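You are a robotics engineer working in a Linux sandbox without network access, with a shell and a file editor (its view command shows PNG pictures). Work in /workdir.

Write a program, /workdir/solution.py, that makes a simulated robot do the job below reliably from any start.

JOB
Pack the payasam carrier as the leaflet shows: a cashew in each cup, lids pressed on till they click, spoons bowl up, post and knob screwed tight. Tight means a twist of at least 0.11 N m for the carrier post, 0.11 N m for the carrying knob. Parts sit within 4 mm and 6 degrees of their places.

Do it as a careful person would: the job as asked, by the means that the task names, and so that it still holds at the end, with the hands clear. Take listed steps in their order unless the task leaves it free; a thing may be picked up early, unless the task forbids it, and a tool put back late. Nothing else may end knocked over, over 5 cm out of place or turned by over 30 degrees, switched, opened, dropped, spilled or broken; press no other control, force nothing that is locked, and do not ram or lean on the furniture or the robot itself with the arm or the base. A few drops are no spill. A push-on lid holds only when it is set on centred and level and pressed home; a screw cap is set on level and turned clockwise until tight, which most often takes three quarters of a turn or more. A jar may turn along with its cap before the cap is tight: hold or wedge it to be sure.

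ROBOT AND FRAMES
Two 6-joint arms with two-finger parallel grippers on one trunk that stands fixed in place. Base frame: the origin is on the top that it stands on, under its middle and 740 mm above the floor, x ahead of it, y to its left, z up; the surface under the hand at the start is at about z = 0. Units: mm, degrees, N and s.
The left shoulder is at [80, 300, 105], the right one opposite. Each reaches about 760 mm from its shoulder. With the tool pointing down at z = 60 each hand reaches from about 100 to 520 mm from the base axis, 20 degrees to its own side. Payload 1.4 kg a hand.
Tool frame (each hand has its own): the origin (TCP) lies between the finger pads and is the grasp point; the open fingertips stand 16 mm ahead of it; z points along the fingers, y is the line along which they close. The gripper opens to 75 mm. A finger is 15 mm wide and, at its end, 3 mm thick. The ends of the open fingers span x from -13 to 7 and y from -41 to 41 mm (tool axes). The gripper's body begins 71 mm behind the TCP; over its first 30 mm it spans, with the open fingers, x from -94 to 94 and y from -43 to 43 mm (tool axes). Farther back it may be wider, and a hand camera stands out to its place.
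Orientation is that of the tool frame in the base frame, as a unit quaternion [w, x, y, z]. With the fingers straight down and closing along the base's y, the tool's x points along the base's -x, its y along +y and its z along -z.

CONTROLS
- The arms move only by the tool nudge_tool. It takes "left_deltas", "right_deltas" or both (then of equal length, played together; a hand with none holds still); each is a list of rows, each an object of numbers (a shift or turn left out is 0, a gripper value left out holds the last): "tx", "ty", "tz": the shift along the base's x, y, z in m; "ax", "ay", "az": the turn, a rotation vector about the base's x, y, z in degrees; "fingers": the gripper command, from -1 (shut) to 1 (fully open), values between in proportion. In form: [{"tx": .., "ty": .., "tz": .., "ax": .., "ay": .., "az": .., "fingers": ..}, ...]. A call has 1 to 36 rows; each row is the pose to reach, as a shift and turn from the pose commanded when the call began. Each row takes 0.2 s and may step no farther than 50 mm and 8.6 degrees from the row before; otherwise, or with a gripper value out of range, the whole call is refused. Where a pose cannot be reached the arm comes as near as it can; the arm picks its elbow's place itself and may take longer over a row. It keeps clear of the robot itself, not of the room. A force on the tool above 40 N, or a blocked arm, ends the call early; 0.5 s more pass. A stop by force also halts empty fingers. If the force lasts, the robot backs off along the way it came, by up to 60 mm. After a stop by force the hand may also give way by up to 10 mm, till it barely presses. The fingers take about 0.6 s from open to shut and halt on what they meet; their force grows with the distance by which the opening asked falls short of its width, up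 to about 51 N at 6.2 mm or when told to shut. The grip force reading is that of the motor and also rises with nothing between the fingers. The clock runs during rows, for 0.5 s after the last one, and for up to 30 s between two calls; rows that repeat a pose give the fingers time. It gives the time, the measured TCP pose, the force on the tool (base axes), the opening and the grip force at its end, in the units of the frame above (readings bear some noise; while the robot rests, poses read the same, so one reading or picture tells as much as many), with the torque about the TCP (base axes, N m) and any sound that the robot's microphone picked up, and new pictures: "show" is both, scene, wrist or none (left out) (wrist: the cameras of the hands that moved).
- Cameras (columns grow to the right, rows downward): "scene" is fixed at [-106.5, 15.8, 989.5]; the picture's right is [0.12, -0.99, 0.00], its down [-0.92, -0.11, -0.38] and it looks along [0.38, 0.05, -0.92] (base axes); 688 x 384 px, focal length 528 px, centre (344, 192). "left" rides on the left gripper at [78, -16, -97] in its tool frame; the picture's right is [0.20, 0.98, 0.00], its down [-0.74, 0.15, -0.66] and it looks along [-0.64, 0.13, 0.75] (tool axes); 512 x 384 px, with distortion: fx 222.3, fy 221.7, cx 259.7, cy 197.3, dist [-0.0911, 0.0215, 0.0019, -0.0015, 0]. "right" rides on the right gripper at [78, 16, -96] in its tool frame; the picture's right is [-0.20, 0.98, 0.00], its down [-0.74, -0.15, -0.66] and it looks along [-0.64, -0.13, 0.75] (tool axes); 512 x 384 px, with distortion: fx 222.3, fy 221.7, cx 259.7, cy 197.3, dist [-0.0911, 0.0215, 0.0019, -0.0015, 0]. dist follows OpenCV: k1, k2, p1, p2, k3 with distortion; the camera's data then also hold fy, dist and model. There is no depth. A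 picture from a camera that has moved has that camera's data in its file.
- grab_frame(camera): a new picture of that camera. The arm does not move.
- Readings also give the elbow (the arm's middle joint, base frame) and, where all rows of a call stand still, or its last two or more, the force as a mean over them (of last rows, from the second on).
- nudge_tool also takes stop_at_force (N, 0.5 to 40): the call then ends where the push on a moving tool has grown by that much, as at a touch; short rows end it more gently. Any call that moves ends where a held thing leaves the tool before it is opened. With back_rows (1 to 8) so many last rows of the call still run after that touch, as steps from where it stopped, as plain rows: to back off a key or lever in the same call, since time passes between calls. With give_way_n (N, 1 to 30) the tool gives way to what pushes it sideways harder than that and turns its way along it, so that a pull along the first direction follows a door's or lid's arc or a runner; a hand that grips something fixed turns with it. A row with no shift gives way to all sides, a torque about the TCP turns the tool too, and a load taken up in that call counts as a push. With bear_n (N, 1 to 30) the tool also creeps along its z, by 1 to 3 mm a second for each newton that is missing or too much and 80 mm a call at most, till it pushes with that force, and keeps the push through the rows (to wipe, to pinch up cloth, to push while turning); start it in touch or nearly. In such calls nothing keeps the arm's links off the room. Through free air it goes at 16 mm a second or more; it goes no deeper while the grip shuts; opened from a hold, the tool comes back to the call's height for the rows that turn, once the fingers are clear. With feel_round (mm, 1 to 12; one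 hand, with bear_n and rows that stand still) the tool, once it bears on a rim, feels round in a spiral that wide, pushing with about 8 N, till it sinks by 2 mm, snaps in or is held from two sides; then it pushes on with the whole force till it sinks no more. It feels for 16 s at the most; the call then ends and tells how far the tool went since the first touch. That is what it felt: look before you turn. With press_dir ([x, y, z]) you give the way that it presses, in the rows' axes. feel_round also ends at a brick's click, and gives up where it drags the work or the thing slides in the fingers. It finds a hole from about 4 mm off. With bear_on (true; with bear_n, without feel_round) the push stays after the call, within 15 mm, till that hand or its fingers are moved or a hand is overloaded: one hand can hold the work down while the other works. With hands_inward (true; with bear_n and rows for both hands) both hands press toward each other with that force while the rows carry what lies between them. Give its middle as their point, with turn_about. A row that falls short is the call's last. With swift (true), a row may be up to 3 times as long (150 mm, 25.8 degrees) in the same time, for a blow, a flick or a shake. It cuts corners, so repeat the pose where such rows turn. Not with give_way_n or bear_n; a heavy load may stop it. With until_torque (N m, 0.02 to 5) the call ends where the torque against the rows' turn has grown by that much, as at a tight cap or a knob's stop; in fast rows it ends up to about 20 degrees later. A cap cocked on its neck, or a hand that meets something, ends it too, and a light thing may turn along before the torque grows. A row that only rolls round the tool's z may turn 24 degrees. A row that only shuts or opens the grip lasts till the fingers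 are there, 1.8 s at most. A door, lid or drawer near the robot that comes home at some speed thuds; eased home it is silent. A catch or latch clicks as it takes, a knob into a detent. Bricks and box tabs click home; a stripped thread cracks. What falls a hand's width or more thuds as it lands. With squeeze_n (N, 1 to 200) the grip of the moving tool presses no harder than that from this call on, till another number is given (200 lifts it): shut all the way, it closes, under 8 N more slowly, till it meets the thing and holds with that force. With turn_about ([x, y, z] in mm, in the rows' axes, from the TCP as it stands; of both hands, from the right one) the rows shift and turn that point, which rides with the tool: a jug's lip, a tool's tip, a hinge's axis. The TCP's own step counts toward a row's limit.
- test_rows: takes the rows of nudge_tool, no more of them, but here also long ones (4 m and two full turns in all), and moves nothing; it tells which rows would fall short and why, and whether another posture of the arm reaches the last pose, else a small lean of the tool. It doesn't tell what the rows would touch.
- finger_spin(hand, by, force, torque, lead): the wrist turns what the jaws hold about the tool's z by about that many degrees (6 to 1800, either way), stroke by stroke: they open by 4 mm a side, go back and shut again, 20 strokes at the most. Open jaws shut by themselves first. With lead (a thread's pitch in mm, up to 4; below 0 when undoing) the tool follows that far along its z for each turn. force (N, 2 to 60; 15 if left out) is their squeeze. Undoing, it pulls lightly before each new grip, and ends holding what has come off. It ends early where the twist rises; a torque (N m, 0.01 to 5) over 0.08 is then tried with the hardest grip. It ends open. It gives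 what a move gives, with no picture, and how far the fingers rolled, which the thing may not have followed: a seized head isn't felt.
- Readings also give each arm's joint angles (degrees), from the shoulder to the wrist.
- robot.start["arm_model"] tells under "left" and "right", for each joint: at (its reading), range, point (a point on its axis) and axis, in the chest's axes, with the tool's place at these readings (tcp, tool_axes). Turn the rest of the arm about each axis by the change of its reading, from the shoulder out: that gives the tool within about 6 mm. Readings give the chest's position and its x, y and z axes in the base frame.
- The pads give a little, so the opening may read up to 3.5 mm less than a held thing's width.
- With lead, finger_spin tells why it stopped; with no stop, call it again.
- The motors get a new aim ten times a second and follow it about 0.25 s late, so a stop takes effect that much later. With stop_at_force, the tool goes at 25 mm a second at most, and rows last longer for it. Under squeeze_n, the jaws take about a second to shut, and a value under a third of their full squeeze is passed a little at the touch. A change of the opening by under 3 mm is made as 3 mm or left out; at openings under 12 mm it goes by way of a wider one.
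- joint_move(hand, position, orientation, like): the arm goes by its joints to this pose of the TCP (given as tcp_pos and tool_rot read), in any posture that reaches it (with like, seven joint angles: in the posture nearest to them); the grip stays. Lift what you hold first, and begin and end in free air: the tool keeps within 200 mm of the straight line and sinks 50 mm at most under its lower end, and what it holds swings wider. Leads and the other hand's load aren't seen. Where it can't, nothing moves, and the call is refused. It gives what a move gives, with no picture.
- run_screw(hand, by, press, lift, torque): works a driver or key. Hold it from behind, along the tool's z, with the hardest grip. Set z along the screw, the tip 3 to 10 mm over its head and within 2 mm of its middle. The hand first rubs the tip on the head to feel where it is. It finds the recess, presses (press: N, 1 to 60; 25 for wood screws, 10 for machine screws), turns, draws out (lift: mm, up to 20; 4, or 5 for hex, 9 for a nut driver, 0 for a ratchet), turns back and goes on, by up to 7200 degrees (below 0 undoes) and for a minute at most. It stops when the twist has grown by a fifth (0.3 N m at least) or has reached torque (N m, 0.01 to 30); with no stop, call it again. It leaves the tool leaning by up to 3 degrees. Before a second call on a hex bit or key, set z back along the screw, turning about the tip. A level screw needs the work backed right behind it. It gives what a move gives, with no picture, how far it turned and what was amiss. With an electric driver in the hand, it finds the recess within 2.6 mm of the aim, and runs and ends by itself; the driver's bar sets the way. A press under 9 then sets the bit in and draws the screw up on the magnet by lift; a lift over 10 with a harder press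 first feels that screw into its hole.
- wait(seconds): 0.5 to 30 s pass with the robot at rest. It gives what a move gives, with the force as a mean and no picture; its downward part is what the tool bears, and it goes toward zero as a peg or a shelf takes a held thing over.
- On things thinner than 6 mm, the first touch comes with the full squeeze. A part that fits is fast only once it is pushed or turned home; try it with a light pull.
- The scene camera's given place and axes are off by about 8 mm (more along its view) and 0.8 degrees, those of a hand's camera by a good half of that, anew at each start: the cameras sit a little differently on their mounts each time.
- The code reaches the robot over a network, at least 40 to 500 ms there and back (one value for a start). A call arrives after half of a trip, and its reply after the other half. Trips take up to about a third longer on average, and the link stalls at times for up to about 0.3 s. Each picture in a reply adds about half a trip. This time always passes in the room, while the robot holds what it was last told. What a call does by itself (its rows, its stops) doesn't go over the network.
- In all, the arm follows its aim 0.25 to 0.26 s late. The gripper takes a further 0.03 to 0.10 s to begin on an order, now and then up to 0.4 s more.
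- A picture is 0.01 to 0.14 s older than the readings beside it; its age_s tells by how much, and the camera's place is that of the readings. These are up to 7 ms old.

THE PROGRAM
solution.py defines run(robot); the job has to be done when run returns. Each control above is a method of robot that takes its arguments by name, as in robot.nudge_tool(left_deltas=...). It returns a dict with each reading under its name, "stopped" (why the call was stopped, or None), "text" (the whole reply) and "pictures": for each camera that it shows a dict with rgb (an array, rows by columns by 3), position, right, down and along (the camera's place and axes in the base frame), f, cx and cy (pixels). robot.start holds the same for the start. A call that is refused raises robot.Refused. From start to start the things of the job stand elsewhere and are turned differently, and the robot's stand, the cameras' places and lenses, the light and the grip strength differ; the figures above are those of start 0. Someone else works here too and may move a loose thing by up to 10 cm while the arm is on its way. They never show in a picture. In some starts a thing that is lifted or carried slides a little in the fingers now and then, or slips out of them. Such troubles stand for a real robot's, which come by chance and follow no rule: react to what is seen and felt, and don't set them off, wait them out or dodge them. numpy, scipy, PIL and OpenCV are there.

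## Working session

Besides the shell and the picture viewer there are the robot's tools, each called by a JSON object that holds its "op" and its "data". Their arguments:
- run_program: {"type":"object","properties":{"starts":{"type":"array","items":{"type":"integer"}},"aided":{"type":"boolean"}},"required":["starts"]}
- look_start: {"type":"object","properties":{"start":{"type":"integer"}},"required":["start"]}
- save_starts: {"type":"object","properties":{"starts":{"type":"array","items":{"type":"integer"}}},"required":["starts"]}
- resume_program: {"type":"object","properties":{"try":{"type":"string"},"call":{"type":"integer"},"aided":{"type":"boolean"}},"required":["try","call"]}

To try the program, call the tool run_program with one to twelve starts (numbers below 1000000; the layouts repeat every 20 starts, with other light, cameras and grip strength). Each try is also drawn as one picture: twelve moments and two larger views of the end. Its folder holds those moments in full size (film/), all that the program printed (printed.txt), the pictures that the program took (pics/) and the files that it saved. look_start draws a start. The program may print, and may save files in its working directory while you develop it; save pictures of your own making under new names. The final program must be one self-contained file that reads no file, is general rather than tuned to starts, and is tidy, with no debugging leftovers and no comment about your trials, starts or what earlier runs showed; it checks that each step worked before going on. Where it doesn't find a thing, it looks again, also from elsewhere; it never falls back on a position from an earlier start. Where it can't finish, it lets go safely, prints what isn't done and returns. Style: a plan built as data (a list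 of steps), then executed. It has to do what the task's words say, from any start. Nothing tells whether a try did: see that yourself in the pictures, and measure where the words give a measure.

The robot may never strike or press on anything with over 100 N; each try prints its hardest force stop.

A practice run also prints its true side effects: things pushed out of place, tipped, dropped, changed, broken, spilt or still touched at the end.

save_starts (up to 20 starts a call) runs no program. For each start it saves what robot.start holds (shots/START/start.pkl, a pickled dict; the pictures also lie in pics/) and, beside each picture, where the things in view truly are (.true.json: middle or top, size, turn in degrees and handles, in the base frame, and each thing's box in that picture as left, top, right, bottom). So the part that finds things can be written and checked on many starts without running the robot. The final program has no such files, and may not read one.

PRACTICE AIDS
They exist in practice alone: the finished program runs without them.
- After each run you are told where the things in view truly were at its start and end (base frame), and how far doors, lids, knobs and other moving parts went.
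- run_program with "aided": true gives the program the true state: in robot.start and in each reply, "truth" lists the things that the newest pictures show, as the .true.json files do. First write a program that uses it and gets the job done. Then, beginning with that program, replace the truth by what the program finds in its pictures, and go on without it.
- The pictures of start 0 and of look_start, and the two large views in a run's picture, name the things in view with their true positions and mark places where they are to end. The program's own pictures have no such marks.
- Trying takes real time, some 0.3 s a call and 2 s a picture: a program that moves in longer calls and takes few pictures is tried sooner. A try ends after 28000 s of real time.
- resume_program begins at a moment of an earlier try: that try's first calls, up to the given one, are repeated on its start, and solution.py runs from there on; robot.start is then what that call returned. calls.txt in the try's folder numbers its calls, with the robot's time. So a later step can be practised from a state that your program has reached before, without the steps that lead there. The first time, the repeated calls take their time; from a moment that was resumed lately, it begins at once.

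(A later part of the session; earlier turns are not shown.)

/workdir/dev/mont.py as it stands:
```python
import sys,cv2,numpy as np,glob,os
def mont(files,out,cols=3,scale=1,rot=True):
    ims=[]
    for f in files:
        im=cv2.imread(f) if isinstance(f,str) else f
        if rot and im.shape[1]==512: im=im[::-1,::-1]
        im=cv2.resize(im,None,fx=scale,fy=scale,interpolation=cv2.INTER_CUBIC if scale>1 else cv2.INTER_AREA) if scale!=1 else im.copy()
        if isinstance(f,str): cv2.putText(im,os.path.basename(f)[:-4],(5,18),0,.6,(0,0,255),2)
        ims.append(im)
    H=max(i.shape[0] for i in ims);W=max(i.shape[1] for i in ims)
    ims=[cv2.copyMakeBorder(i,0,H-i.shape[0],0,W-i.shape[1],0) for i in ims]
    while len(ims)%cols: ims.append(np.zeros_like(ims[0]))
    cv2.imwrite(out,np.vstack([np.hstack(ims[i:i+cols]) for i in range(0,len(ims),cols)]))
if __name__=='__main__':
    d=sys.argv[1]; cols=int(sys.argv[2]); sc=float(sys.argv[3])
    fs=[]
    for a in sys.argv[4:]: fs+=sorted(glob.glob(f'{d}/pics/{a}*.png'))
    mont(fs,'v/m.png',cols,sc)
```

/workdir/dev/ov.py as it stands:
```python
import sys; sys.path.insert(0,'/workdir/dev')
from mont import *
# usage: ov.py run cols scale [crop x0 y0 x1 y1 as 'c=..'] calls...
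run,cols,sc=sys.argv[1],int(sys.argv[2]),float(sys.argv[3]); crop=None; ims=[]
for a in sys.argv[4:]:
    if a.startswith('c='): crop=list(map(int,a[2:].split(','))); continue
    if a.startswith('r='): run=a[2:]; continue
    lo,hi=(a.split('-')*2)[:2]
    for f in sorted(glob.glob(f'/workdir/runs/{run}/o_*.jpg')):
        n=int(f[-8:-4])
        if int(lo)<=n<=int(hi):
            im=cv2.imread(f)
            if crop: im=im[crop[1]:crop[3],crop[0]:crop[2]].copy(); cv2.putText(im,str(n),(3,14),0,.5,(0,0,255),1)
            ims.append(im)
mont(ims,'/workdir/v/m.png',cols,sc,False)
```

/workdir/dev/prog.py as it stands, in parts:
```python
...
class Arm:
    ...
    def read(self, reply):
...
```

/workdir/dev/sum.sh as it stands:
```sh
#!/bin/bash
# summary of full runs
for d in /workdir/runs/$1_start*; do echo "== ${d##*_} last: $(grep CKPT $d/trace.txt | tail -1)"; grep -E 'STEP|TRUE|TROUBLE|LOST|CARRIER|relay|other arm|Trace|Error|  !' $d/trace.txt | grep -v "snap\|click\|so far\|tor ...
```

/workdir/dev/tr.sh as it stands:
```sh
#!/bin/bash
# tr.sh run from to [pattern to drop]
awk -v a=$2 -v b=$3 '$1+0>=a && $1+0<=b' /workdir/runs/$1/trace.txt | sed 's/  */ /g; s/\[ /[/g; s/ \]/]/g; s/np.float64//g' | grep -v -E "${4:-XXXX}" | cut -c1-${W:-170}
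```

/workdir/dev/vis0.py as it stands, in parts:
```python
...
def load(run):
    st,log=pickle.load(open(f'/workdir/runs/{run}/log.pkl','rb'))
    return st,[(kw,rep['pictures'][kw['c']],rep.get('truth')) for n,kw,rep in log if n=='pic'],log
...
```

{"op": "run_program", "data": {"starts": [96,93,97,98,99,81], "aided": true}}

```text
start 96: the program ran to its end; ended at 2049 s after 1494 calls; force stops 0; side effects: none; picture: runs/042_start96/film.png
truly, at the start (base frame, mm): carrier base middle [273.0, 25.0, 22.0], turned -88.0 degrees; fried cashew middle [197.0, 375.0, 9.0], turned 90.0 degrees; payasam spoon middle [359.0, -144.0, 56.0], turned -93.0 degrees; payasam cup middle [257.0, 326.0, 32.0], turned -142.0 degrees; fried cashew middle [144.0, 359.0, 5.0], turned -78.0 degrees; payasam spoon middle [356.0, -194.0, 56.0], turned -93.0 degrees; fried cashew middle [379.0, 193.0, 9.0], turned -169.0 degrees; payasam spoon middle [354.0, -244.0, 56.0], turned -93.0 degrees; payasam cup middle [303.0, 240.0, 32.0], turned -83.0 degrees; fried cashew middle [323.0, 401.0, 9.0], turned -2.0 degrees; payasam spoon middle [351.0, -294.0, 56.0], turned -93.0 degrees; keeper plate middle [200.0, -329.0, 10.0], turned 87.0 degrees; thick washer middle [287.0, -298.0, 8.0], turned 87.0 degrees; cup lid middle [198.0, -140.0, 10.0], turned 87.0 degrees; cup lid middle [193.0, -225.0, 10.0], turned 87.0 degrees; cup lid middle [282.0, -145.0, 10.0], turned 87.0 degrees
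truly, at the end (base frame, mm): carrier base middle [273.0, 25.0, 22.0], turned -88.0 degrees; payasam cup middle [236.0, -17.0, 35.0], turned 41.0 degrees; payasam spoon middle [279.0, -53.0, 59.0], turned -88.0 degrees; payasam cup middle [312.0, 68.0, 35.0], turned -160.0 degrees; payasam spoon middle [198.0, 22.0, 59.0], turned -89.0 degrees; payasam spoon middle [274.0, 103.0, 59.0], turned -86.0 degrees; payasam cup middle [231.0, 63.0, 35.0], turned -130.0 degrees; payasam spoon middle [353.0, 28.0, 59.0], turned -88.0 degrees; keeper plate middle [273.0, 25.0, 74.0], turned -174.0 degrees; thick washer middle [274.0, 25.0, 84.0], turned 135.0 degrees; cup lid middle [312.0, 68.0, 60.0], turned 100.0 degrees; cup lid middle [236.0, -17.0, 60.0], turned -173.0 degrees; cup lid middle [314.0, -13.0, 60.0], turned 130.0 degrees; cup lid middle [231.0, 63.0, 60.0], turned 117.0 degrees; carrying knob middle [273.0, 25.0, 108.0], turned 134.0 degrees; teal tray middle [275.0, 285.0, 6.0], turned -90.0 degrees
cashew in cup 1: the fingers closed to 0.0 mm on the cashew
lid pressed on cup 4: the lid does not sit right
lid pressed on cup 4: the lid does not go in
spoon in tube 4: the spoon does not sit right
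The carrier is packed.
real 2353 cpu 197

start 93: the program ran to its end; ended at 2278 s after 1572 calls; force stops 0; side effects: none; picture: runs/042_start93/film.png
truly, at the start (base frame, mm): carrier base middle [315.0, 20.0, 22.0], turned -90.0 degrees; payasam cup middle [293.0, 216.0, 32.0], turned 37.0 degrees; fried cashew middle [247.0, 375.0, 9.0], turned 90.0 degrees; payasam spoon middle [414.0, -140.0, 56.0], turned -90.0 degrees; payasam cup middle [283.0, 310.0, 32.0], turned -38.0 degrees; payasam spoon middle [414.0, -190.0, 56.0], turned -90.0 degrees; payasam cup middle [405.0, 196.0, 32.0], turned -100.0 degrees; fried cashew middle [361.0, 385.0, 9.0], turned 1.0 degrees; payasam spoon middle [414.0, -240.0, 56.0], turned -90.0 degrees; payasam cup middle [414.0, 313.0, 32.0], turned -82.0 degrees; fried cashew middle [368.0, 257.0, 9.0], turned -94.0 degrees; payasam spoon middle [414.0, -290.0, 56.0], turned -90.0 degrees; keeper plate middle [265.0, -333.0, 10.0], turned 90.0 degrees; thick washer middle [350.0, -298.0, 8.0], turned 90.0 degrees; cup lid middle [253.0, -145.0, 10.0], turned 90.0 degrees; cup lid middle [253.0, -230.0, 10.0], turned 90.0 degrees
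truly, at the end (base frame, mm): carrier base middle [315.0, 20.0, 22.0], turned -90.0 degrees; payasam cup middle [356.0, 60.0, 35.0], turned 44.0 degrees; payasam spoon middle [316.0, -57.0, 59.0], turned -86.0 degrees; payasam spoon middle [239.0, 21.0, 59.0], turned -89.0 degrees; payasam cup middle [275.0, 62.0, 35.0], turned -141.0 degrees; payasam spoon middle [318.0, 98.0, 59.0], turned -89.0 degrees; payasam cup middle [274.0, -19.0, 35.0], turned -152.0 degrees; payasam spoon middle [395.0, 20.0, 59.0], turned -91.0 degrees; keeper plate middle [314.0, 20.0, 74.0], turned 149.0 degrees; thick washer middle [315.0, 20.0, 84.0], turned 140.0 degrees; cup lid middle [355.0, -19.0, 60.0], turned 80.0 degrees; cup lid middle [356.0, 60.0, 60.0], turned 119.0 degrees; cup lid middle [274.0, -19.0, 60.0], turned 128.0 degrees; cup lid middle [275.0, 62.0, 60.0], turned 159.0 degrees; carrying knob middle [315.0, 20.0, 108.0], turned 121.0 degrees; teal tray middle [325.0, 285.0, 6.0], turned -90.0 degrees
lid pressed on cup 4: the lid does not sit right
lid pressed on cup 4: something is in the right hand's way
lid pressed on cup 4: something is in the right hand's way
spoon in tube 1: the spoon does not sit right
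spoon in tube 3: the spoon does not sit right
The carrier is packed.
real 2461 cpu 176

start 97: the program ran to its end; ended at 1269 s after 795 calls; force stops 0; side effects: none; picture: runs/042_start97/film.png
truly, at the start (base frame, mm): carrier base middle [266.0, 26.0, 22.0], turned -89.0 degrees; payasam cup middle [205.0, 209.0, 32.0], turned 90.0 degrees; fried cashew middle [197.0, 375.0, 9.0], turned 90.0 degrees; payasam spoon middle [364.0, -140.0, 56.0], turned -90.0 degrees; payasam cup middle [252.0, 313.0, 32.0], turned -21.0 degrees; payasam spoon middle [364.0, -190.0, 56.0], turned -90.0 degrees; payasam cup middle [297.0, 212.0, 32.0], turned 44.0 degrees; payasam spoon middle [364.0, -240.0, 56.0], turned -90.0 degrees; payasam cup middle [359.0, 311.0, 32.0], turned -9.0 degrees; fried cashew middle [375.0, 391.0, 9.0], turned 11.0 degrees; payasam spoon middle [364.0, -290.0, 56.0], turned -90.0 degrees; keeper plate middle [215.0, -333.0, 10.0], turned 90.0 degrees; thick washer middle [289.0, -290.0, 8.0], turned 174.0 degrees; cup lid middle [203.0, -145.0, 10.0], turned 90.0 degrees; cup lid middle [203.0, -230.0, 10.0], turned 90.0 degrees; cup lid middle [287.0, -145.0, 10.0], turned 90.0 degrees
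truly, at the end (base frame, mm): carrier base middle [266.0, 26.0, 22.0], turned -89.0 degrees; payasam cup middle [226.0, -14.0, 35.0], turned 11.0 degrees; payasam spoon middle [364.0, -140.0, 56.0], turned -90.0 degrees; payasam cup middle [123.0, 281.0, 28.0], turned -38.0 degrees; fried cashew middle [224.0, -14.0, 52.0], turned -26.0 degrees; payasam spoon middle [364.0, -190.0, 56.0], turned -90.0 degrees; payasam cup middle [305.0, 68.0, 35.0], turned 53.0 degrees; payasam spoon middle [364.0, -240.0, 56.0], turned -90.0 degrees; payasam cup middle [306.0, -12.0, 35.0], turned -58.0 degrees; payasam spoon middle [364.0, -290.0, 56.0], turned -90.0 degrees; keeper plate middle [215.0, -333.0, 10.0], turned 90.0 degrees; thick washer middle [289.0, -290.0, 8.0], turned 174.0 degrees; cup lid middle [221.0, 67.0, 37.0], turned 113.0 degrees; cup lid middle [228.0, 60.0, 23.0], turned 179.0 degrees; cup lid middle [305.0, 68.0, 60.0], turned 130.0 degrees; cup lid middle [306.0, -12.0, 60.0], turned 112.0 degrees
lid pressed on cup 3: the lid does not sit right
lid pressed on cup 3: the lid does not sit right
lid pressed on cup 3: the lid is not where it was
lid pressed on cup 3: no arm can bring a lid there
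lid pressed on cup 3: no arm can bring a lid there
lid pressed on cup 3: no arm can bring a lid there
lid pressed on cup 3: no arm can bring a lid there
lid pressed on cup 3: no arm can bring a lid there
lid pressed on cup 3: no arm can bring a lid there
lid pressed on cup 3: no arm can bring a lid there
lid pressed on cup 3: no arm can bring a lid there
lid pressed on cup 3: no arm can bring a lid there
Not done: lid pressed on cup 3; lid pressed on cup 4; keeper plate on the post; washer on the post; knob screwed on the post; spoon in tube 1; spoon in tube 2; spoon in tube 3; spoon in tube 4
real 1349 cpu 313

start 98: the program ran to its end; ended at 2048 s after 1487 calls; force stops 0; side effects: none; picture: runs/042_start98/film.png
truly, at the start (base frame, mm): carrier base middle [328.0, 121.0, 22.0], turned -91.0 degrees; payasam cup middle [290.0, 298.0, 32.0], turned -51.0 degrees; fried cashew middle [247.0, 475.0, 9.0], turned 90.0 degrees; payasam spoon middle [414.0, -40.0, 56.0], turned -90.0 degrees; payasam cup middle [262.0, 421.0, 32.0], turned 89.0 degrees; fried cashew middle [413.0, 344.0, 9.0], turned 143.0 degrees; payasam spoon middle [414.0, -90.0, 56.0], turned -90.0 degrees; payasam cup middle [375.0, 290.0, 32.0], turned 90.0 degrees; fried cashew middle [192.0, 433.0, 5.0], turned -77.0 degrees; payasam spoon middle [414.0, -140.0, 56.0], turned -90.0 degrees; payasam cup middle [389.0, 413.0, 32.0], turned -6.0 degrees; fried cashew middle [426.0, 492.0, 9.0], turned 167.0 degrees; payasam spoon middle [414.0, -190.0, 56.0], turned -90.0 degrees; keeper plate middle [265.0, -233.0, 10.0], turned 90.0 degrees; thick washer middle [350.0, -198.0, 8.0], turned 90.0 degrees; cup lid middle [253.0, -45.0, 10.0], turned 90.0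 degrees
truly, at the end (base frame, mm): carrier base middle [328.0, 121.0, 22.0], turned -91.0 degrees; payasam spoon middle [410.0, 119.0, 59.0], turned -92.0 degrees; payasam cup middle [366.0, 81.0, 35.0], turned 27.0 degrees; payasam spoon middle [329.0, 43.0, 59.0], turned -93.0 degrees; payasam cup middle [286.0, 81.0, 35.0], turned 9.0 degrees; payasam spoon middle [253.0, 122.0, 59.0], turned -91.0 degrees; payasam cup middle [289.0, 162.0, 35.0], turned -58.0 degrees; payasam spoon middle [332.0, 199.0, 59.0], turned -93.0 degrees; keeper plate middle [328.0, 122.0, 74.0], turned 131.0 degrees; thick washer middle [327.0, 121.0, 84.0], turned 129.0 degrees; cup lid middle [370.0, 160.0, 60.0], turned 108.0 degrees; cup lid middle [366.0, 81.0, 60.0], turned 99.0 degrees; cup lid middle [286.0, 81.0, 60.0], turned 138.0 degrees; cup lid middle [289.0, 162.0, 60.0], turned 148.0 degrees; carrying knob middle [328.0, 121.0, 108.0], turned 127.0 degrees; teal tray middle [325.0, 385.0, 6.0], turned -90.0 degrees
spoon in tube 2: the spoon does not sit right
spoon in tube 2: the spoon does not sit right
spoon in tube 3: the spoon does not sit right
spoon in tube 3: the spoon does not sit right
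spoon in tube 3: the spoon does not sit right
spoon in tube 3: the spoon does not sit right
spoon in tube 4: the spoon does not sit right
The carrier is packed.
real 2374 cpu 184

start 99: the program ran to its end; ended at 2323 s after 1407 calls; force stops 0; side effects: none; picture: runs/042_start99/film.png
truly, at the start (base frame, mm): carrier base middle [315.0, -80.0, 22.0], turned -90.0 degrees; payasam cup middle [289.0, 102.0, 32.0], turned 161.0 degrees; fried cashew middle [247.0, 275.0, 9.0], turned 90.0 degrees; payasam spoon middle [414.0, -240.0, 56.0], turned -90.0 degrees; payasam cup middle [300.0, 183.0, 32.0], turned -163.0 degrees; fried cashew middle [432.0, 125.0, 9.0], turned -28.0 degrees; payasam spoon middle [414.0, -290.0, 56.0], turned -90.0 degrees; payasam cup middle [375.0, 90.0, 32.0], turned 90.0 degrees; fried cashew middle [326.0, 287.0, 9.0], turned -109.0 degrees; payasam spoon middle [414.0, -340.0, 56.0], turned -90.0 degrees; payasam cup middle [405.0, 200.0, 32.0], turned 59.0 degrees; fried cashew middle [270.0, 241.0, 9.0], turned 179.0 degrees; payasam spoon middle [414.0, -390.0, 56.0], turned -90.0 degrees; keeper plate middle [265.0, -433.0, 10.0], turned 90.0 degrees; thick washer middle [190.0, -307.0, 4.0], turned 95.0 degrees; cup lid middle [253.0, -245.0, 10.0], turned 90.0 degrees
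truly, at the end (base frame, mm): carrier base middle [315.0, -80.0, 22.0], turned -90.0 degrees; payasam cup middle [354.0, -41.0, 35.0], turned 142.0 degrees; payasam spoon middle [318.0, -159.0, 59.0], turned -90.0 degrees; payasam cup middle [274.0, -119.0, 35.0], turned 148.0 degrees; payasam spoon middle [317.0, -2.0, 59.0], turned -93.0 degrees; payasam cup middle [355.0, -119.0, 35.0], turned 70.0 degrees; payasam spoon middle [239.0, -80.0, 59.0], turned -91.0 degrees; payasam cup middle [276.0, -39.0, 35.0], turned 23.0 degrees; payasam spoon middle [395.0, -80.0, 59.0], turned -90.0 degrees; keeper plate middle [314.0, -80.0, 74.0], turned 151.0 degrees; thick washer middle [315.0, -81.0, 84.0], turned -127.0 degrees; cup lid middle [274.0, -119.0, 60.0], turned 79.0 degrees; cup lid middle [354.0, -41.0, 60.0], turned 140.0 degrees; cup lid middle [276.0, -39.0, 60.0], turned 73.0 degrees; cup lid middle [355.0, -119.0, 60.0], turned 152.0 degrees; carrying knob middle [315.0, -80.0, 108.0], turned 91.0 degrees
post screwed on the stud: the post is not where it was
washer on the post: something is under the right hand's fingers
washer on the post: the washer does not go in
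washer on the post: the right arm was stopped: stopped in row 16 (right hand): the arm was blocked (arm near the robot's body); the commanded pose is now the measured one
spoon in tube 4: there is no room for the fingers at the spoon
The carrier is packed.
real 2528 cpu 219

start 81: the program ran to its end; ended at 2289 s after 1293 calls; force stops 0; side effects: none; picture: runs/042_start81/film.png
truly, at the start (base frame, mm): carrier base middle [315.0, -27.0, 22.0], turned -93.0 degrees; payasam cup middle [265.0, 140.0, 32.0], turned 90.0 degrees; fried cashew middle [247.0, 325.0, 9.0], turned 90.0 degrees; payasam spoon middle [414.0, -190.0, 56.0], turned -90.0 degrees; payasam cup middle [322.0, 252.0, 32.0], turned 160.0 degrees; fried cashew middle [252.0, 282.0, 9.0], turned 79.0 degrees; payasam spoon middle [414.0, -240.0, 56.0], turned -90.0 degrees; payasam cup middle [375.0, 140.0, 32.0], turned 90.0 degrees; fried cashew middle [363.0, 347.0, 9.0], turned 63.0 degrees; payasam spoon middle [414.0, -290.0, 56.0], turned -90.0 degrees; payasam cup middle [419.0, 249.0, 32.0], turned 117.0 degrees; payasam spoon middle [414.0, -340.0, 56.0], turned -90.0 degrees; keeper plate middle [265.0, -383.0, 10.0], turned 90.0 degrees; thick washer middle [373.0, -344.0, 8.0], turned -177.0 degrees; cup lid middle [253.0, -195.0, 10.0], turned 90.0 degrees; cup lid middle [253.0, -280.0, 10.0], turned 90.0 degrees
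truly, at the end (base frame, mm): carrier base middle [315.0, -27.0, 22.0], turned -93.0 degrees; payasam cup middle [356.0, 11.0, 35.0], turned 67.0 degrees; payasam spoon middle [314.0, -105.0, 59.0], turned -94.0 degrees; payasam spoon middle [239.0, -24.0, 59.0], turned -100.0 degrees; payasam cup middle [277.0, 16.0, 35.0], turned 65.0 degrees; payasam spoon middle [320.0, 51.0, 59.0], turned -92.0 degrees; payasam cup middle [274.0, -66.0, 35.0], turned 42.0 degrees; payasam spoon middle [394.0, -31.0, 59.0], turned -93.0 degrees; keeper plate middle [314.0, -27.0, 74.0], turned 152.0 degrees; thick washer middle [314.0, -27.0, 84.0], turned -117.0 degrees; cup lid middle [355.0, -70.0, 60.0], turned 76.0 degrees; cup lid middle [356.0, 11.0, 60.0], turned 125.0 degrees; cup lid middle [277.0, 16.0, 60.0], turned -86.0 degrees; cup lid middle [274.0, -66.0, 60.0], turned 137.0 degrees; carrying knob middle [315.0, -27.0, 108.0], turned 145.0 degrees; teal tray middle [325.0, -295.0, 20.0], turned -90.0 degrees
spoon in tube 3: the spoon does not sit right
spoon in tube 3: the spoon does not sit right
The carrier is packed.
real 2425 cpu 145
```

```bash
cd /workdir; dev/sum.sh 042; grep -n "STEP\|ROUTE\|TRUE\|TROUBLE\|NOTICED cup\|LOST" runs/042_start97/trace.txt | cut -c1-200 | head -70
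```

```text
== start81 last: 1285 CKPT after 19 True
 |0 |1 |2 |3 |4 |5 |6 |7 |8 |9 T230.9/t0/y3 |10 |11 {647 left hand out of reach, approached as far as the} T115.5/t0/y-11 |12 T82.4/t0/y-11 |13 |14 |15 |16 |17 |18 <1153 TROUBLE the spoon does not sit right> {1176 right hand out of reach, approached as far as th} <1210 TROUBLE the spoon does not sit right> T2.2/t0/y-7 |19 T3.1/t1/y-1
== start93 last: 1564 CKPT after 19 True
 |0 |1 <245 LOST knob [351. -357. 4.]> |2 |3 |4 |5 |6 |7 <461 LOST lid [250. -224. 4.]> |8 |9 T228.8/t0/y0 |10 |11 T113.4/t0/y-10 |12 <765 TROUBLE the lid does not sit right> GUARD GUARD GUARD GUARD <852 TROUBLE something is in the right hand's way> GUARD GUARD GUARD GUARD GUARD GUARD <917 TROUBLE something is in the right hand's way> GUARD GUARD T81.1/t0/y-10 |13 |14 |15 |16 <1311 TROUBLE the spo
on does not sit right> <1313 LOST spoon [415. -182. 5.]> |17 T3.0/t2/y1 |18 {1434 left hand out of reach, approached as far as the} <1467 TROUBLE the spoon does not sit right> |19 T1.4/t0/y4
== start96 last: 1486 CKPT after 19 True
 |0 {90 left hand out of reach, approached as far as the} |1 |2 |3 |4 {335 right hand out of reach, approached as far as th} |5 <368 TROUBLE the fingers closed to 0.0 mm on the cashew> <371 LOST cashew [323. 402. 4.]> |6 |7 |8 <562 LOST cashew [142. 424. -0.]> |9 {627 left hand out of reach, approached as far as the} |10 T81.7/t0/y8 |11 {730 left hand out of reach, approached as far as the} T80.6/
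t0/y8 |12 {782 left hand out of reach, approached as far as the} <810 TROUBLE the lid does not sit right> {830 left hand out of reach, approached as far as the} <931 TROUBLE the lid does not go in> |13 {1034 left hand out of reach, approached as far as the} |14 |15 |16 T3.0/t1/y0 |17 T3.8/t4/y2 |18 {1369 left hand out of reach, approached as far as the} T3.0/t2/y-1 |19 <1440 TROUBLE the spoon does
 not sit right> T3.3/t1/y0
== start97 last: 790 CKPT after 11 False
 |0 {90 left hand out of reach, approached as far as the} |1 |2 |3 |4 |5 |6 |7 |8 |9 T235.3/t0/y-1 |10 T167.6/t0/y-1 |11 {617 left hand out of reach, approached as far as the} <639 TROUBLE the lid does not sit right> <641 LOST lid [222. 67. 53.]> {669 left hand out of reach, approached as far as the} <692 TROUBLE the lid does not sit right> <696 TROUBLE the lid is not where it was> <699 LOST lid [
216. 66. 55.]> <774 TROUBLE no arm can bring a lid there> <776 TROUBLE no arm can bring a lid there> <778 TROUBLE no arm can bring a lid there> <780 TROUBLE no arm can bring a lid there> <782 TROUBLE no arm can bring a lid there> <784 TROUBLE no arm can bring a lid there> <786 TROUBLE no arm can bring a lid there> <788 TROUBLE no arm can bring a lid there> <790 TROUBLE no arm can bring a lid there
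>
== start98 last: 1479 CKPT after 19 True
 |0 {90 left hand out of reach, approached as far as the} |1 |2 |3 |4 |5 |6 |7 |8 |9 |10 |11 T81.4/t0/y19 |12 |13 |14 {718 left hand out of reach, approached as far as the} |15 {760 left hand out of reach, approached as far as the} |16 T4.0/t4/y-1 |17 relay <1051 TROUBLE the spoon does not sit right> <1100 TROUBLE the spoon does not sit right> |18 <1190 TROUBLE the spoon does not sit right> <1241 
TROUBLE the spoon does not sit right> <1288 TROUBLE the spoon does not sit right> <1335 TROUBLE the spoon does not sit right> T3.0/t3/y0 |19 <1437 TROUBLE the spoon does not sit right>
== start99 last: 1399 CKPT after 19 True
 |0 <77 TROUBLE the post is not where it was> <81 LOST post [404. -454. 4.]> |1 <234 LOST knob [357. -453. 4.]> |2 {293 right hand out of reach, approached as far as th} |3 {327 right hand out of reach, approached as far as th} |4 |5 |6 |7 |8 |9 |10 T161.2/t0/y0 |11 T206.4/t0/y0 |12 |13 |14 <770 TROUBLE something is under the right hand's fingers> GUARD GUARD GUARD GUARD GUARD GUARD GUARD GUARD GU
ARD GUARD GUARD GUARD GUARD GUARD <928 TROUBLE the washer does not go in> GUARD <952 TROUBLE the right arm was stopped: stopped in row 16 (right hand): the arm was blocked (arm near the robot's body); the commanded pose is now the measured one> |15 |16 <1209 LOST spoon [406. -443. 4.]> |17 |18 |19 <1360 TROUBLE there is no room for the fingers at the spoon> T3.2/t3/y0
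26:69 NOTICED cup [297. 212.   4.] 0.44 0.56
27:69 NOTICED cup [207. 209.   4.] 0.43 0.55
28:69 NOTICED cup [252. 314.   4.] 0.44 0.53
29:69 NOTICED cup [357. 311.   4.] 0.33 0.48
53:75 STEP 0 post screwed on the stud
54:75 ROUTE post [ 366. -342.    4.] [262.  27.  12.] 0.4 right 5.0 -30 60.0 [-0.  0.  0.] direct
125:209 STEP 1 cup 1 in its ring
126:209 ROUTE cup [296. 213.   4.] [304.  68.   7.] 0.4 left 10.0 -20 350.0 [-0.  0.  0.] direct
152:239 TRUE cup [-1.4  1.2] 35.0 tilt 0 yaw -36
154:239 STEP 2 cup 2 in its ring
155:239 ROUTE cup [358. 311.   4.] [305. -12.   7.] 0.1 left 15.0 0 310.0 [-0. -0.  0.] direct
181:273 TRUE cup [-0.8  1.4] 35.0 tilt 0 yaw 31
183:273 STEP 3 cup 3 in its ring
184:273 ROUTE cup [251. 314.   4.] [223.  67.   7.] 0.1 left 10.0 10 300.0 [ 0. -0.  0.] direct
210:306 TRUE cup [0.8 1.6] 35.0 tilt 0 yaw -2
212:306 STEP 4 cup 4 in its ring
213:308 ROUTE cup [204. 210.   4.] [225. -13.   8.] 0.4 left 10.0 0 280.0 [0. 0. 0.] direct
239:346 TRUE cup [-0.6  0.8] 35.0 tilt 0 yaw 10
241:346 STEP 5 cashew in cup 1
242:348 ROUTE cashew [196. 377.   4.] [303.  69.  51.] 0.6 left 10.0 69 310.0 [ 0. -0.  0.] direct
261:379 TRUE cashew [-4.4  1.2] 52.0 tilt 0 yaw -32
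263:379 STEP 6 cashew in cup 2
264:379 ROUTE cashew [376. 392.   4.] [305. -11.  51.] 1.8 left 20.0 2 0.0 [-0. -0.  0.] direct
283:405 TRUE cashew [-3.8  3.4] 52.0 tilt 0 yaw 44
285:405 STEP 7 cashew in cup 3
286:439 ROUTE cashew [143. 218.  -0.] [225.  68.  52.] 15.0 left 10.0 -2 10.0 [-6.  0.  0.] direct
305:464 TRUE cashew [-2.2  0.6] 75.0 tilt 2 yaw -43
307:464 STEP 8 cashew in cup 4
308:466 ROUTE cashew [166. 281.   4.] [224. -12.  52.] 33.2 left -30.0 -7 290.0 [3. 0. 0.] direct
325:492 TRUE cashew [-2.6  0.8] 52.0 tilt 0 yaw -27
327:492 STEP 9 lid pressed on cup 1
328:492 ROUTE lid [ 285. -144.    4.] [303.  69.  54.] 0.3 left 15.0 -90 300.0 [-0. -0.  0.] direct
356:536 TRUE lid [-102.4 -211.8] 10.0 tilt 0 yaw -1
358:536 STEP 10 lid pressed on cup 2
359:536 ROUTE lid [ 285. -229.    4.] [305. -11.  54.] 0.5 right 20.0 20 90.0 [-0. -0.  0.] direct
388:595 TRUE lid [-103.8 -131.6] 10.0 tilt 0 yaw -1
390:595 STEP 11 lid pressed on cup 3
391:596 ROUTE lid [ 201. -229.    4.] [224.  67.  54.] 0.4 right 10.0 -10 140.0 [ 0. -0.  0.] direct
421:639 TROUBLE the lid does not sit right
422:641 LOST lid [222.  67.  53.]
426:648 ROUTE lid [ 201. -144.    4.] [222.  68.  54.] 0.5 right 10.0 50 140.0 [ 0. -0.  0.] direct
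456:692 TROUBLE the lid does not sit right
457:694 ROUTE lid [216.  66.  55.] [219.  67.  54.] 0.1 right 10.0 52 140.0 [-0. -0.  0.] direct
459:696 TROUBLE the lid is not where it was
460:699 LOST lid [216.  66.  55.]
497:774 TROUBLE no arm can bring a lid there
498:776 TROUBLE no arm can bring a lid there
499:778 TROUBLE no arm can bring a lid there
500:780 TROUBLE no arm can bring a lid there
501:782 TROUBLE no arm can bring a lid there
502:784 TROUBLE no arm can bring a lid there
503:786 TROUBLE no arm can bring a lid there
504:788 TROUBLE no arm can bring a lid there
505:790 TROUBLE no arm can bring a lid there
```

View /workdir/runs/042_start97/film.png

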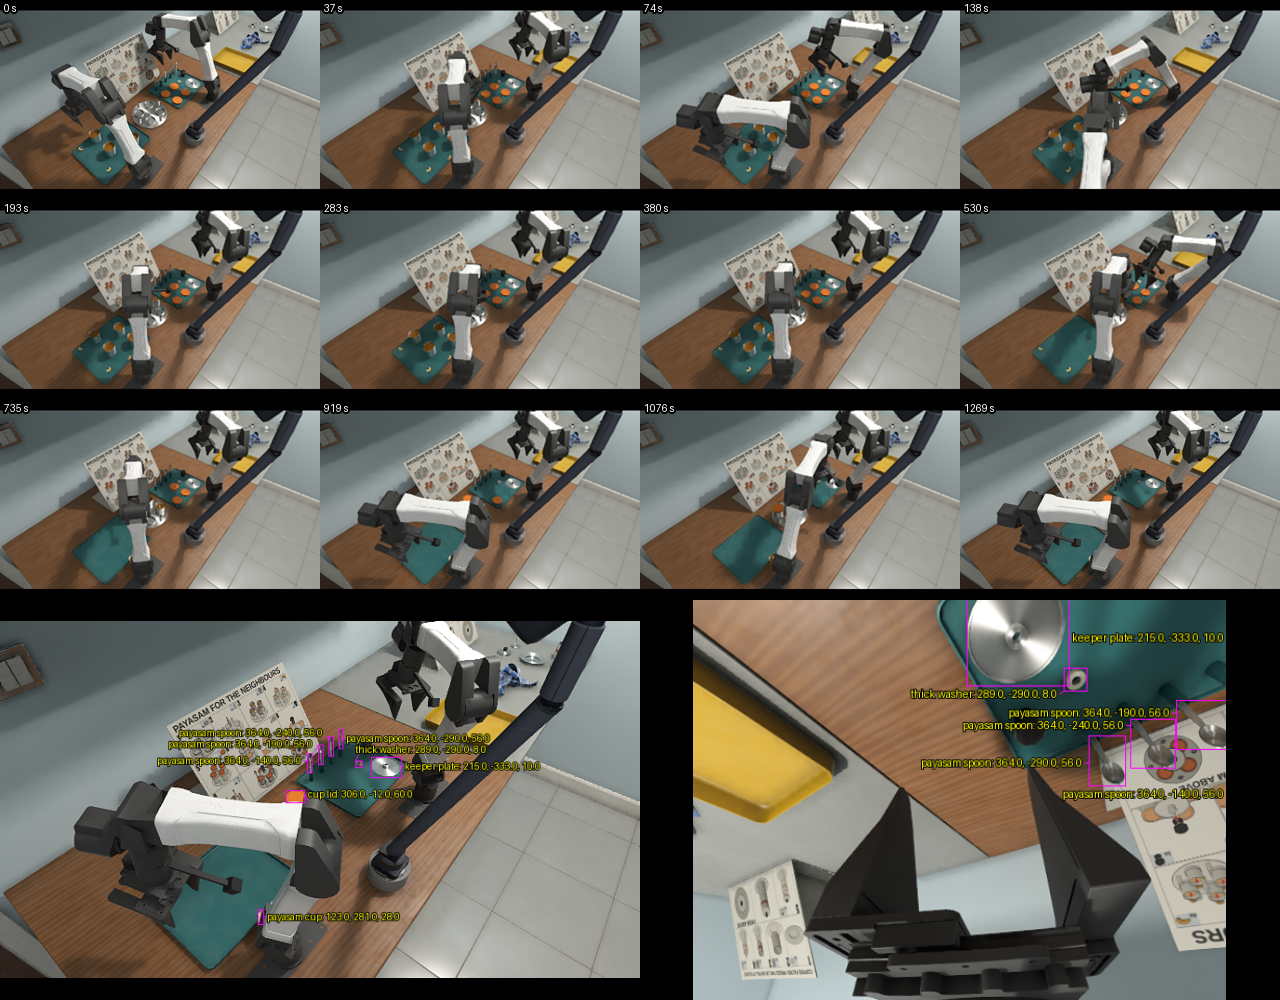

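```bash
cd /workdir; W=230 dev/tr.sh 042_start97 436 495 'zzz'; python3 dev/ov.py 042_start97 3 0.55 454-472
```

```text
439 ROUTE cashew [143. 218. -0.] [225. 68. 52.] 15.0 left 10.0 -2 10.0 [-6. 0. 0.] direct
441 look l [-0.7 0.6 0.] carrier:0.46/0.4 cashew:0.42/1.0
443 settle 1 [0.6 0.1 1.7] -> [-0.4 0.8 -1.2] [0.2 0.2 -0.]
444 look l [-0.2 0.5 0.1] carrier:0.44/0.4 cashew:0.43/1.0
445 settle 0 [0. 0.1 1.1] -> [0. 0.1 1.1] [0. 0.1 0.1]
446 look l [-0.3 0.3 -0.] carrier:0.42/0.4
446 settle 0 [-0.3 0.4 1.1] -> [-0.3 0.4 1.1] [0.1 0.2 0.1]
451 look l [-0.3 0.2 -0.] carrier:0.44/0.4 cashew:0.41/0.4>[0.3 1.4 -0.1 3.8 4.3 4.1] ERR[1. -0. -1.] 0/5
451 width 13.3
453 look l [0. -0. -0.9] carrier:0.39/0.4 cashew:0.44/0.4>[0.2 0.1 0.1 -1.7 1.3 -0.3] cashew:0.23/0.7 ERR[1. -0. -2.] 0/6
454 look l [-0. -0. -0.] carrier:0.38/0.4 cashew:0.42/0.4>[-0. -0. -0. -0.8 -0.3 1.] cashew:0.20/0.7 ERR[1. -0. -2.] 0/5
456 settle 1 [-0.2 0. 2.8] -> [0.1 0.4 -0.5] [0.1 0. -0.]
457 look l [0.2 -0.1 0.] carrier:0.42/0.4 cashew:0.49/0.4>[0.1 0.1 0. -1.5 1.1 0.3] cashew:0.24/0.6 ERR[1. -1. -2.] 1/6
457 settle 0 [0.3 0.4 0.5] -> [0.3 0.4 0.5] [0.1 -0. -0.]
458 first [-0.1 -0.2 -0.7] 6.4 [0.4 1. 1.7]
459 look l [0.1 -0.1 0.] carrier:0.41/0.4 cashew:0.46/0.3>[-1.2 0.2 -1.6 -0.8 -4.3 -0.7] cashew:0.21/0.6 ERR[2. -0. -0.] 0/3
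459 seen [1.1 0.2 1.] 2.6
464 look l [-0. 0. -0.3] carrier:0.38/0.5 post:0.21/0.7 cup:0.17/0.7 cashew:0.26/1.0>[2.9 -4.9 0.2 -0.6 0.8 3.8] cashew:0.22/0.5
464 placed [3.5 -4.8 0.7] 1.0 0.26
464 TRUE cashew [-2.2 0.6] 75.0 tilt 2 yaw -43
464 CKPT after 7 True
464 STEP 8 cashew in cup 4
466 ROUTE cashew [166. 281. 4.] [224. -12. 52.] 33.2 left -30.0 -7 290.0 [3. 0. 0.] direct
468 look l [1. 0.2 -0.1] carrier:0.46/0.1 cashew:0.48/1.0
470 settle 1 [-0.1 0.4 2.] -> [-0.5 0.2 0.] [0. 0.1 -0.]
471 look l [0.5 -0.5 1.] carrier:0.57/0.0 cashew:0.56/1.0
471 settle 0 [0. -0.3 1.] -> [0. -0.3 1.] [-0.2 0. -0.]
478 look l [-0.2 0.3 -0.1] carrier:0.55/0.0 cashew:0.53/0.6>[-0.7 -1.1 -0.2 -2.5 2.6 -0.6] ERR[1. 1. -2.] 2/2
478 width 22.2
481 look l [-0.3 -0.8 -0.9] carrier:0.38/0.5 cup:0.13/1.0 cashew:0.39/0.6>[0.2 0. 0.3 1.4 1.1 0.5] cashew:0.07/1.0 ERR[2. -1. -3.] 1/4
482 look l [-0. 0. -0.] carrier:0.39/0.5 cup:0.15/1.0 cashew:0.41/0.6>[0.2 -0.1 0.1 0.9 1.8 -0.1] cashew:0.07/1.0 ERR[2. -1. -3.] 1/5
485 settle 2 [-2.1 -0.4 3.9] -> [-1.2 -0.1 -1.7] [0.2 0. -0.3]
486 look l [0.1 0. -0.4] carrier:0.38/0.5 cup:0.10/0.9 cashew:0.40/0.6 cashew:0.11/1.0 ERR[1. -0. -3.] 0/5
486 settle 0 [-1.2 -0.2 -1.1] -> [-1.2 -0.2 -1.1] [0.2 0.1 -0.3]
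487 first [0.1 -0.6 1.2] 5.3 [-1.5 -0.7 3.7]
488 look l [0. 0.1 0.1] carrier:0.38/0.5 cup:0.12/1.0 cashew:0.43/0.6 cashew:0.07/1.0 ERR[1. -0. -4.] 1/5
488 seen [0.1 -0.4 1.4] 4.7
492 look l [0.2 -0.5 -0.8] carrier:0.37/0.5 cup:0.12/1.0 cashew:0.60/1.0>[-0. -1.1 -0.7 0.1 0.4 0.5] cashew:0.08/1.0
492 placed [-0.7 -1. 0.6] 0.5 0.6
492 TRUE cashew [-2.6 0.8] 52.0 tilt 0 yaw -27
492 CKPT after 8 True
492 STEP 9 lid pressed on cup 1
492 ROUTE lid [285. -144. 4.] [303. 69. 54.] 0.3 left 15.0 -90 300.0 [-0. -0. 0.] direct
494 look l [0.2 0.7 0.6] carrier:0.49/0.0 lid:0.75/1.0
495 settle 0 [-1.3 -0.6 -1.2] -> [-1.3 -0.6 -1.2] [0.2 -0. 0.1]
```

View /workdir/v/m.png

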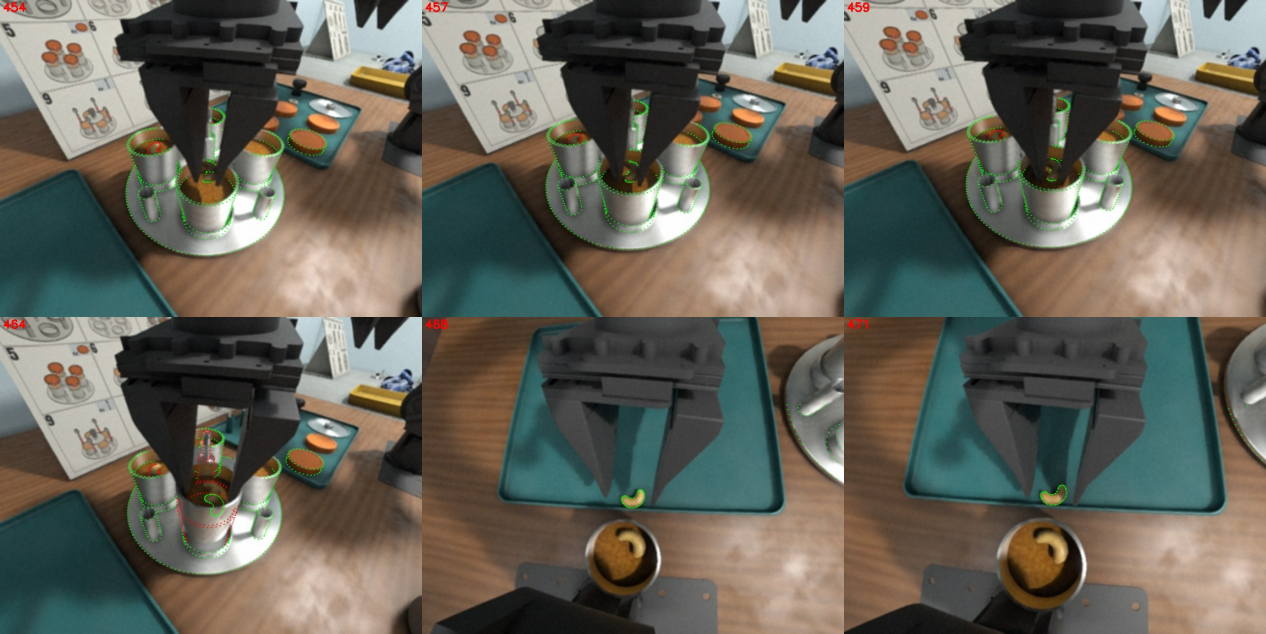

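```bash
cd /workdir; export OMP_NUM_THREADS=1; cat > /tmp/t.py <<'EOF'
import pickle,glob,re,numpy as np
for d in sorted(glob.glob('/workdir/runs/04[02]*')):
    start,log=pickle.load(open(d+'/log.pkl','rb'))
    lines=open(d+'/trace.txt').read().split('\n')
    cur=None
    for l in lines:
        if ' ROUTE ' in l: cur=l
        if cur and 'ROUTE cashew' in cur and '  width' in l: w=l.split()[-1]
        if cur and 'ROUTE cashew' in cur and '  seen' in l:
            n=int(l.split()[0]); side='left' if ' left ' in cur else 'right'
            r=log[n+1][2]
            print(d[-7:],n,re.sub(r'.*\] (\S+ (left|right).*) direct',r'\1',cur),'w',w,'->',r[side+'_grip_width'],r[side+'_finger_force'], log[n+2][2][side+'_grip_width'])
EOF
python3 /tmp/t.py
```

```text
start69 376 0.1 right 15.0 74 60.0 [ 0. -0.  0.] w 10.6 -> 33.0 0.1 33.0
start69 402 1.2 right 25.0 41 50.0 [-0. -0.  0.] w 14.5 -> 33.0 0.0 33.0
start69 435 1.2 left 15.0 3 290.0 [-0. -0.  0.] w 22.9 -> 32.8 0.0 32.8
start69 463 4.7 right 5.0 180 50.0 [-0.  0.  0.] w 23.8 -> 32.8 0.0 32.8
start72 386 0.1 left 10.0 14 310.0 [ 0. -0.  0.] w 15.6 -> 33.6 0.0 33.6
start72 411 0.6 left 10.0 49 0.0 [ 0. -0.  0.] w 21.3 -> 33.3 0.1 33.3
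start72 441 2.8 left 0.0 11 0.0 [ 3. -0.  0.] w 13.8 -> 32.1 0.0 32.7
start72 487 2.4 left 20.0 0 350.0 [-0. -0.  0.] w 21.3 -> 33.3 0.0 33.3
start73 390 0.6 left 10.0 48 310.0 [ 0. -0.  0.] w 20.9 -> 32.8 0.0 33.1
start73 415 0.8 left 10.0 49 0.0 [-0. -0.  0.] w 21.2 -> 33.1 0.1 33.1
start73 445 0.8 left 10.0 -42 20.0 [-0.  0.  0.] w 21.5 -> 32.8 0.2 33.6
start73 469 3.2 left 20.0 5 20.0 [-0.  0.  0.] w 21.2 -> 33.3 0.0 33.3
start74 377 0.0 left 10.0 25 350.0 [ 0. -0.  0.] w 15.5 -> 32.5 0.1 32.5
start74 403 0.4 left 10.0 59 10.0 [ 0. -0.  0.] w 14.1 -> 33.1 0.1 33.1
start74 431 1.5 left 10.0 79 0.0 [-0. -0.  0.] w 22.4 -> 33.3 0.1 33.4
start74 461 3.1 left 25.0 1 30.0 [-0.  0.  0.] w 23.0 -> 33.1 0.0 33.1
start75 383 0.0 left 10.0 26 0.0 [ 0. -0.  0.] w 15.5 -> 33.5 0.1 33.5
start75 412 0.2 left 10.0 35 350.0 [-0. -0.  0.] w 15.0 -> 33.0 0.1 33.0
start75 441 0.4 left 10.0 59 10.0 [ 0. -0.  0.] w 20.5 -> 32.5 0.2 32.5
start75 467 0.5 left 5.0 18 30.0 [ 0. -0.  0.] w 20.2 -> 30.0 0.1 33.2
start76 363 0.1 left 10.0 8 340.0 [-0. -0.  0.] w 15.6 -> 32.5 0.1 32.5
start76 392 0.6 left 10.0 68 330.0 [ 0. -0.  0.] w 13.9 -> 33.0 0.0 33.0
start76 421 3.3 left 30.0 -4 320.0 [-3.  0.  0.] w 14.5 -> 33.5 0.1 33.5
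start76 635 9.4 left 5.0 128 10.0 [-3.  0.  0.] w 8.7 -> 32.3 0.0 32.6
start81 416 0.4 left 10.0 41 340.0 [-0. -0.  0.] w 15.1 -> 32.9 0.1 32.9
start81 443 0.9 left 15.0 49 350.0 [ 0. -0.  0.] w 21.1 -> 32.9 0.1 32.9
start81 470 1.0 left 10.0 14 330.0 [ 0. -0.  0.] w 21.9 -> 32.9 0.0 32.9
start81 494 1.7 left 15.0 -1 10.0 [-0.  0.  0.] w 15.1 -> 33.2 0.1 33.2
start93 428 0.1 left 10.0 10 310.0 [-0. -0.  0.] w 15.6 -> 32.6 0.0 32.6
start93 457 0.6 left 10.0 48 0.0 [ 0. -0.  0.] w 20.9 -> 32.9 0.1 32.9
start93 496 1.0 left 10.0 11 350.0 [-0.  0.  0.] w 23.0 -> 33.1 0.0 33.1
start93 526 3.5 left 15.0 10 10.0 [-3.  0.  0.] w 21.4 -> 33.1 0.0 33.4
start96 400 0.6 left 10.0 69 330.0 [ 0. -0.  0.] w 14.8 -> 32.6 0.0 32.6
start96 426 0.4 left 10.0 44 320.0 [-0. -0.  0.] w 20.6 -> 32.5 0.1 32.5
start96 450 3.9 left 30.0 -1 350.0 [-3.  0.  0.] w 15.1 -> 33.2 0.1 33.2
start96 603 7.1 left 20.0 0 350.0 [-3.  0.  0.] w 23.6 -> 32.6 0.1 32.6
start97 375 0.6 left 10.0 69 310.0 [ 0. -0.  0.] w 14.0 -> 32.8 0.2 32.8
start97 401 1.8 left 20.0 2 0.0 [-0. -0.  0.] w 15.2 -> 33.1 0.0 33.1
start97 459 15.0 left 10.0 -2 10.0 [-6.  0.  0.] w 13.3 -> 32.0 0.1 32.0
start97 488 33.2 left -30.0 -7 290.0 [3. 0. 0.] w 22.2 -> 33.1 0.1 33.1
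start98 369 0.4 left 10.0 71 350.0 [ 0. -0.  0.] w 14.8 -> 32.8 0.0 32.8
start98 393 0.7 left 20.0 -7 30.0 [-0.  0.  0.] w 20.0 -> 33.1 0.1 33.1
start98 421 3.8 left 20.0 4 20.0 [-3. -0.  0.] w 15.4 -> 33.3 0.0 33.3
start98 450 12.1 left 30.0 -2 40.0 [-3. -0.  0.] w 23.2 -> 32.8 0.1 33.3
start99 402 0.1 left 10.0 -12 330.0 [ 0. -0.  0.] w 16.0 -> 32.8 0.0 32.8
start99 432 1.0 left 20.0 23 330.0 [-0. -0.  0.] w 21.6 -> 33.3 0.1 33.3
start99 463 1.0 left 10.0 -51 340.0 [ 0. -0.  0.] w 21.0 -> 33.3 0.0 33.3
start99 527 5.5 left 25.0 0 350.0 [-3.  0.  0.] w 15.7 -> 32.5 0.1 32.5
```

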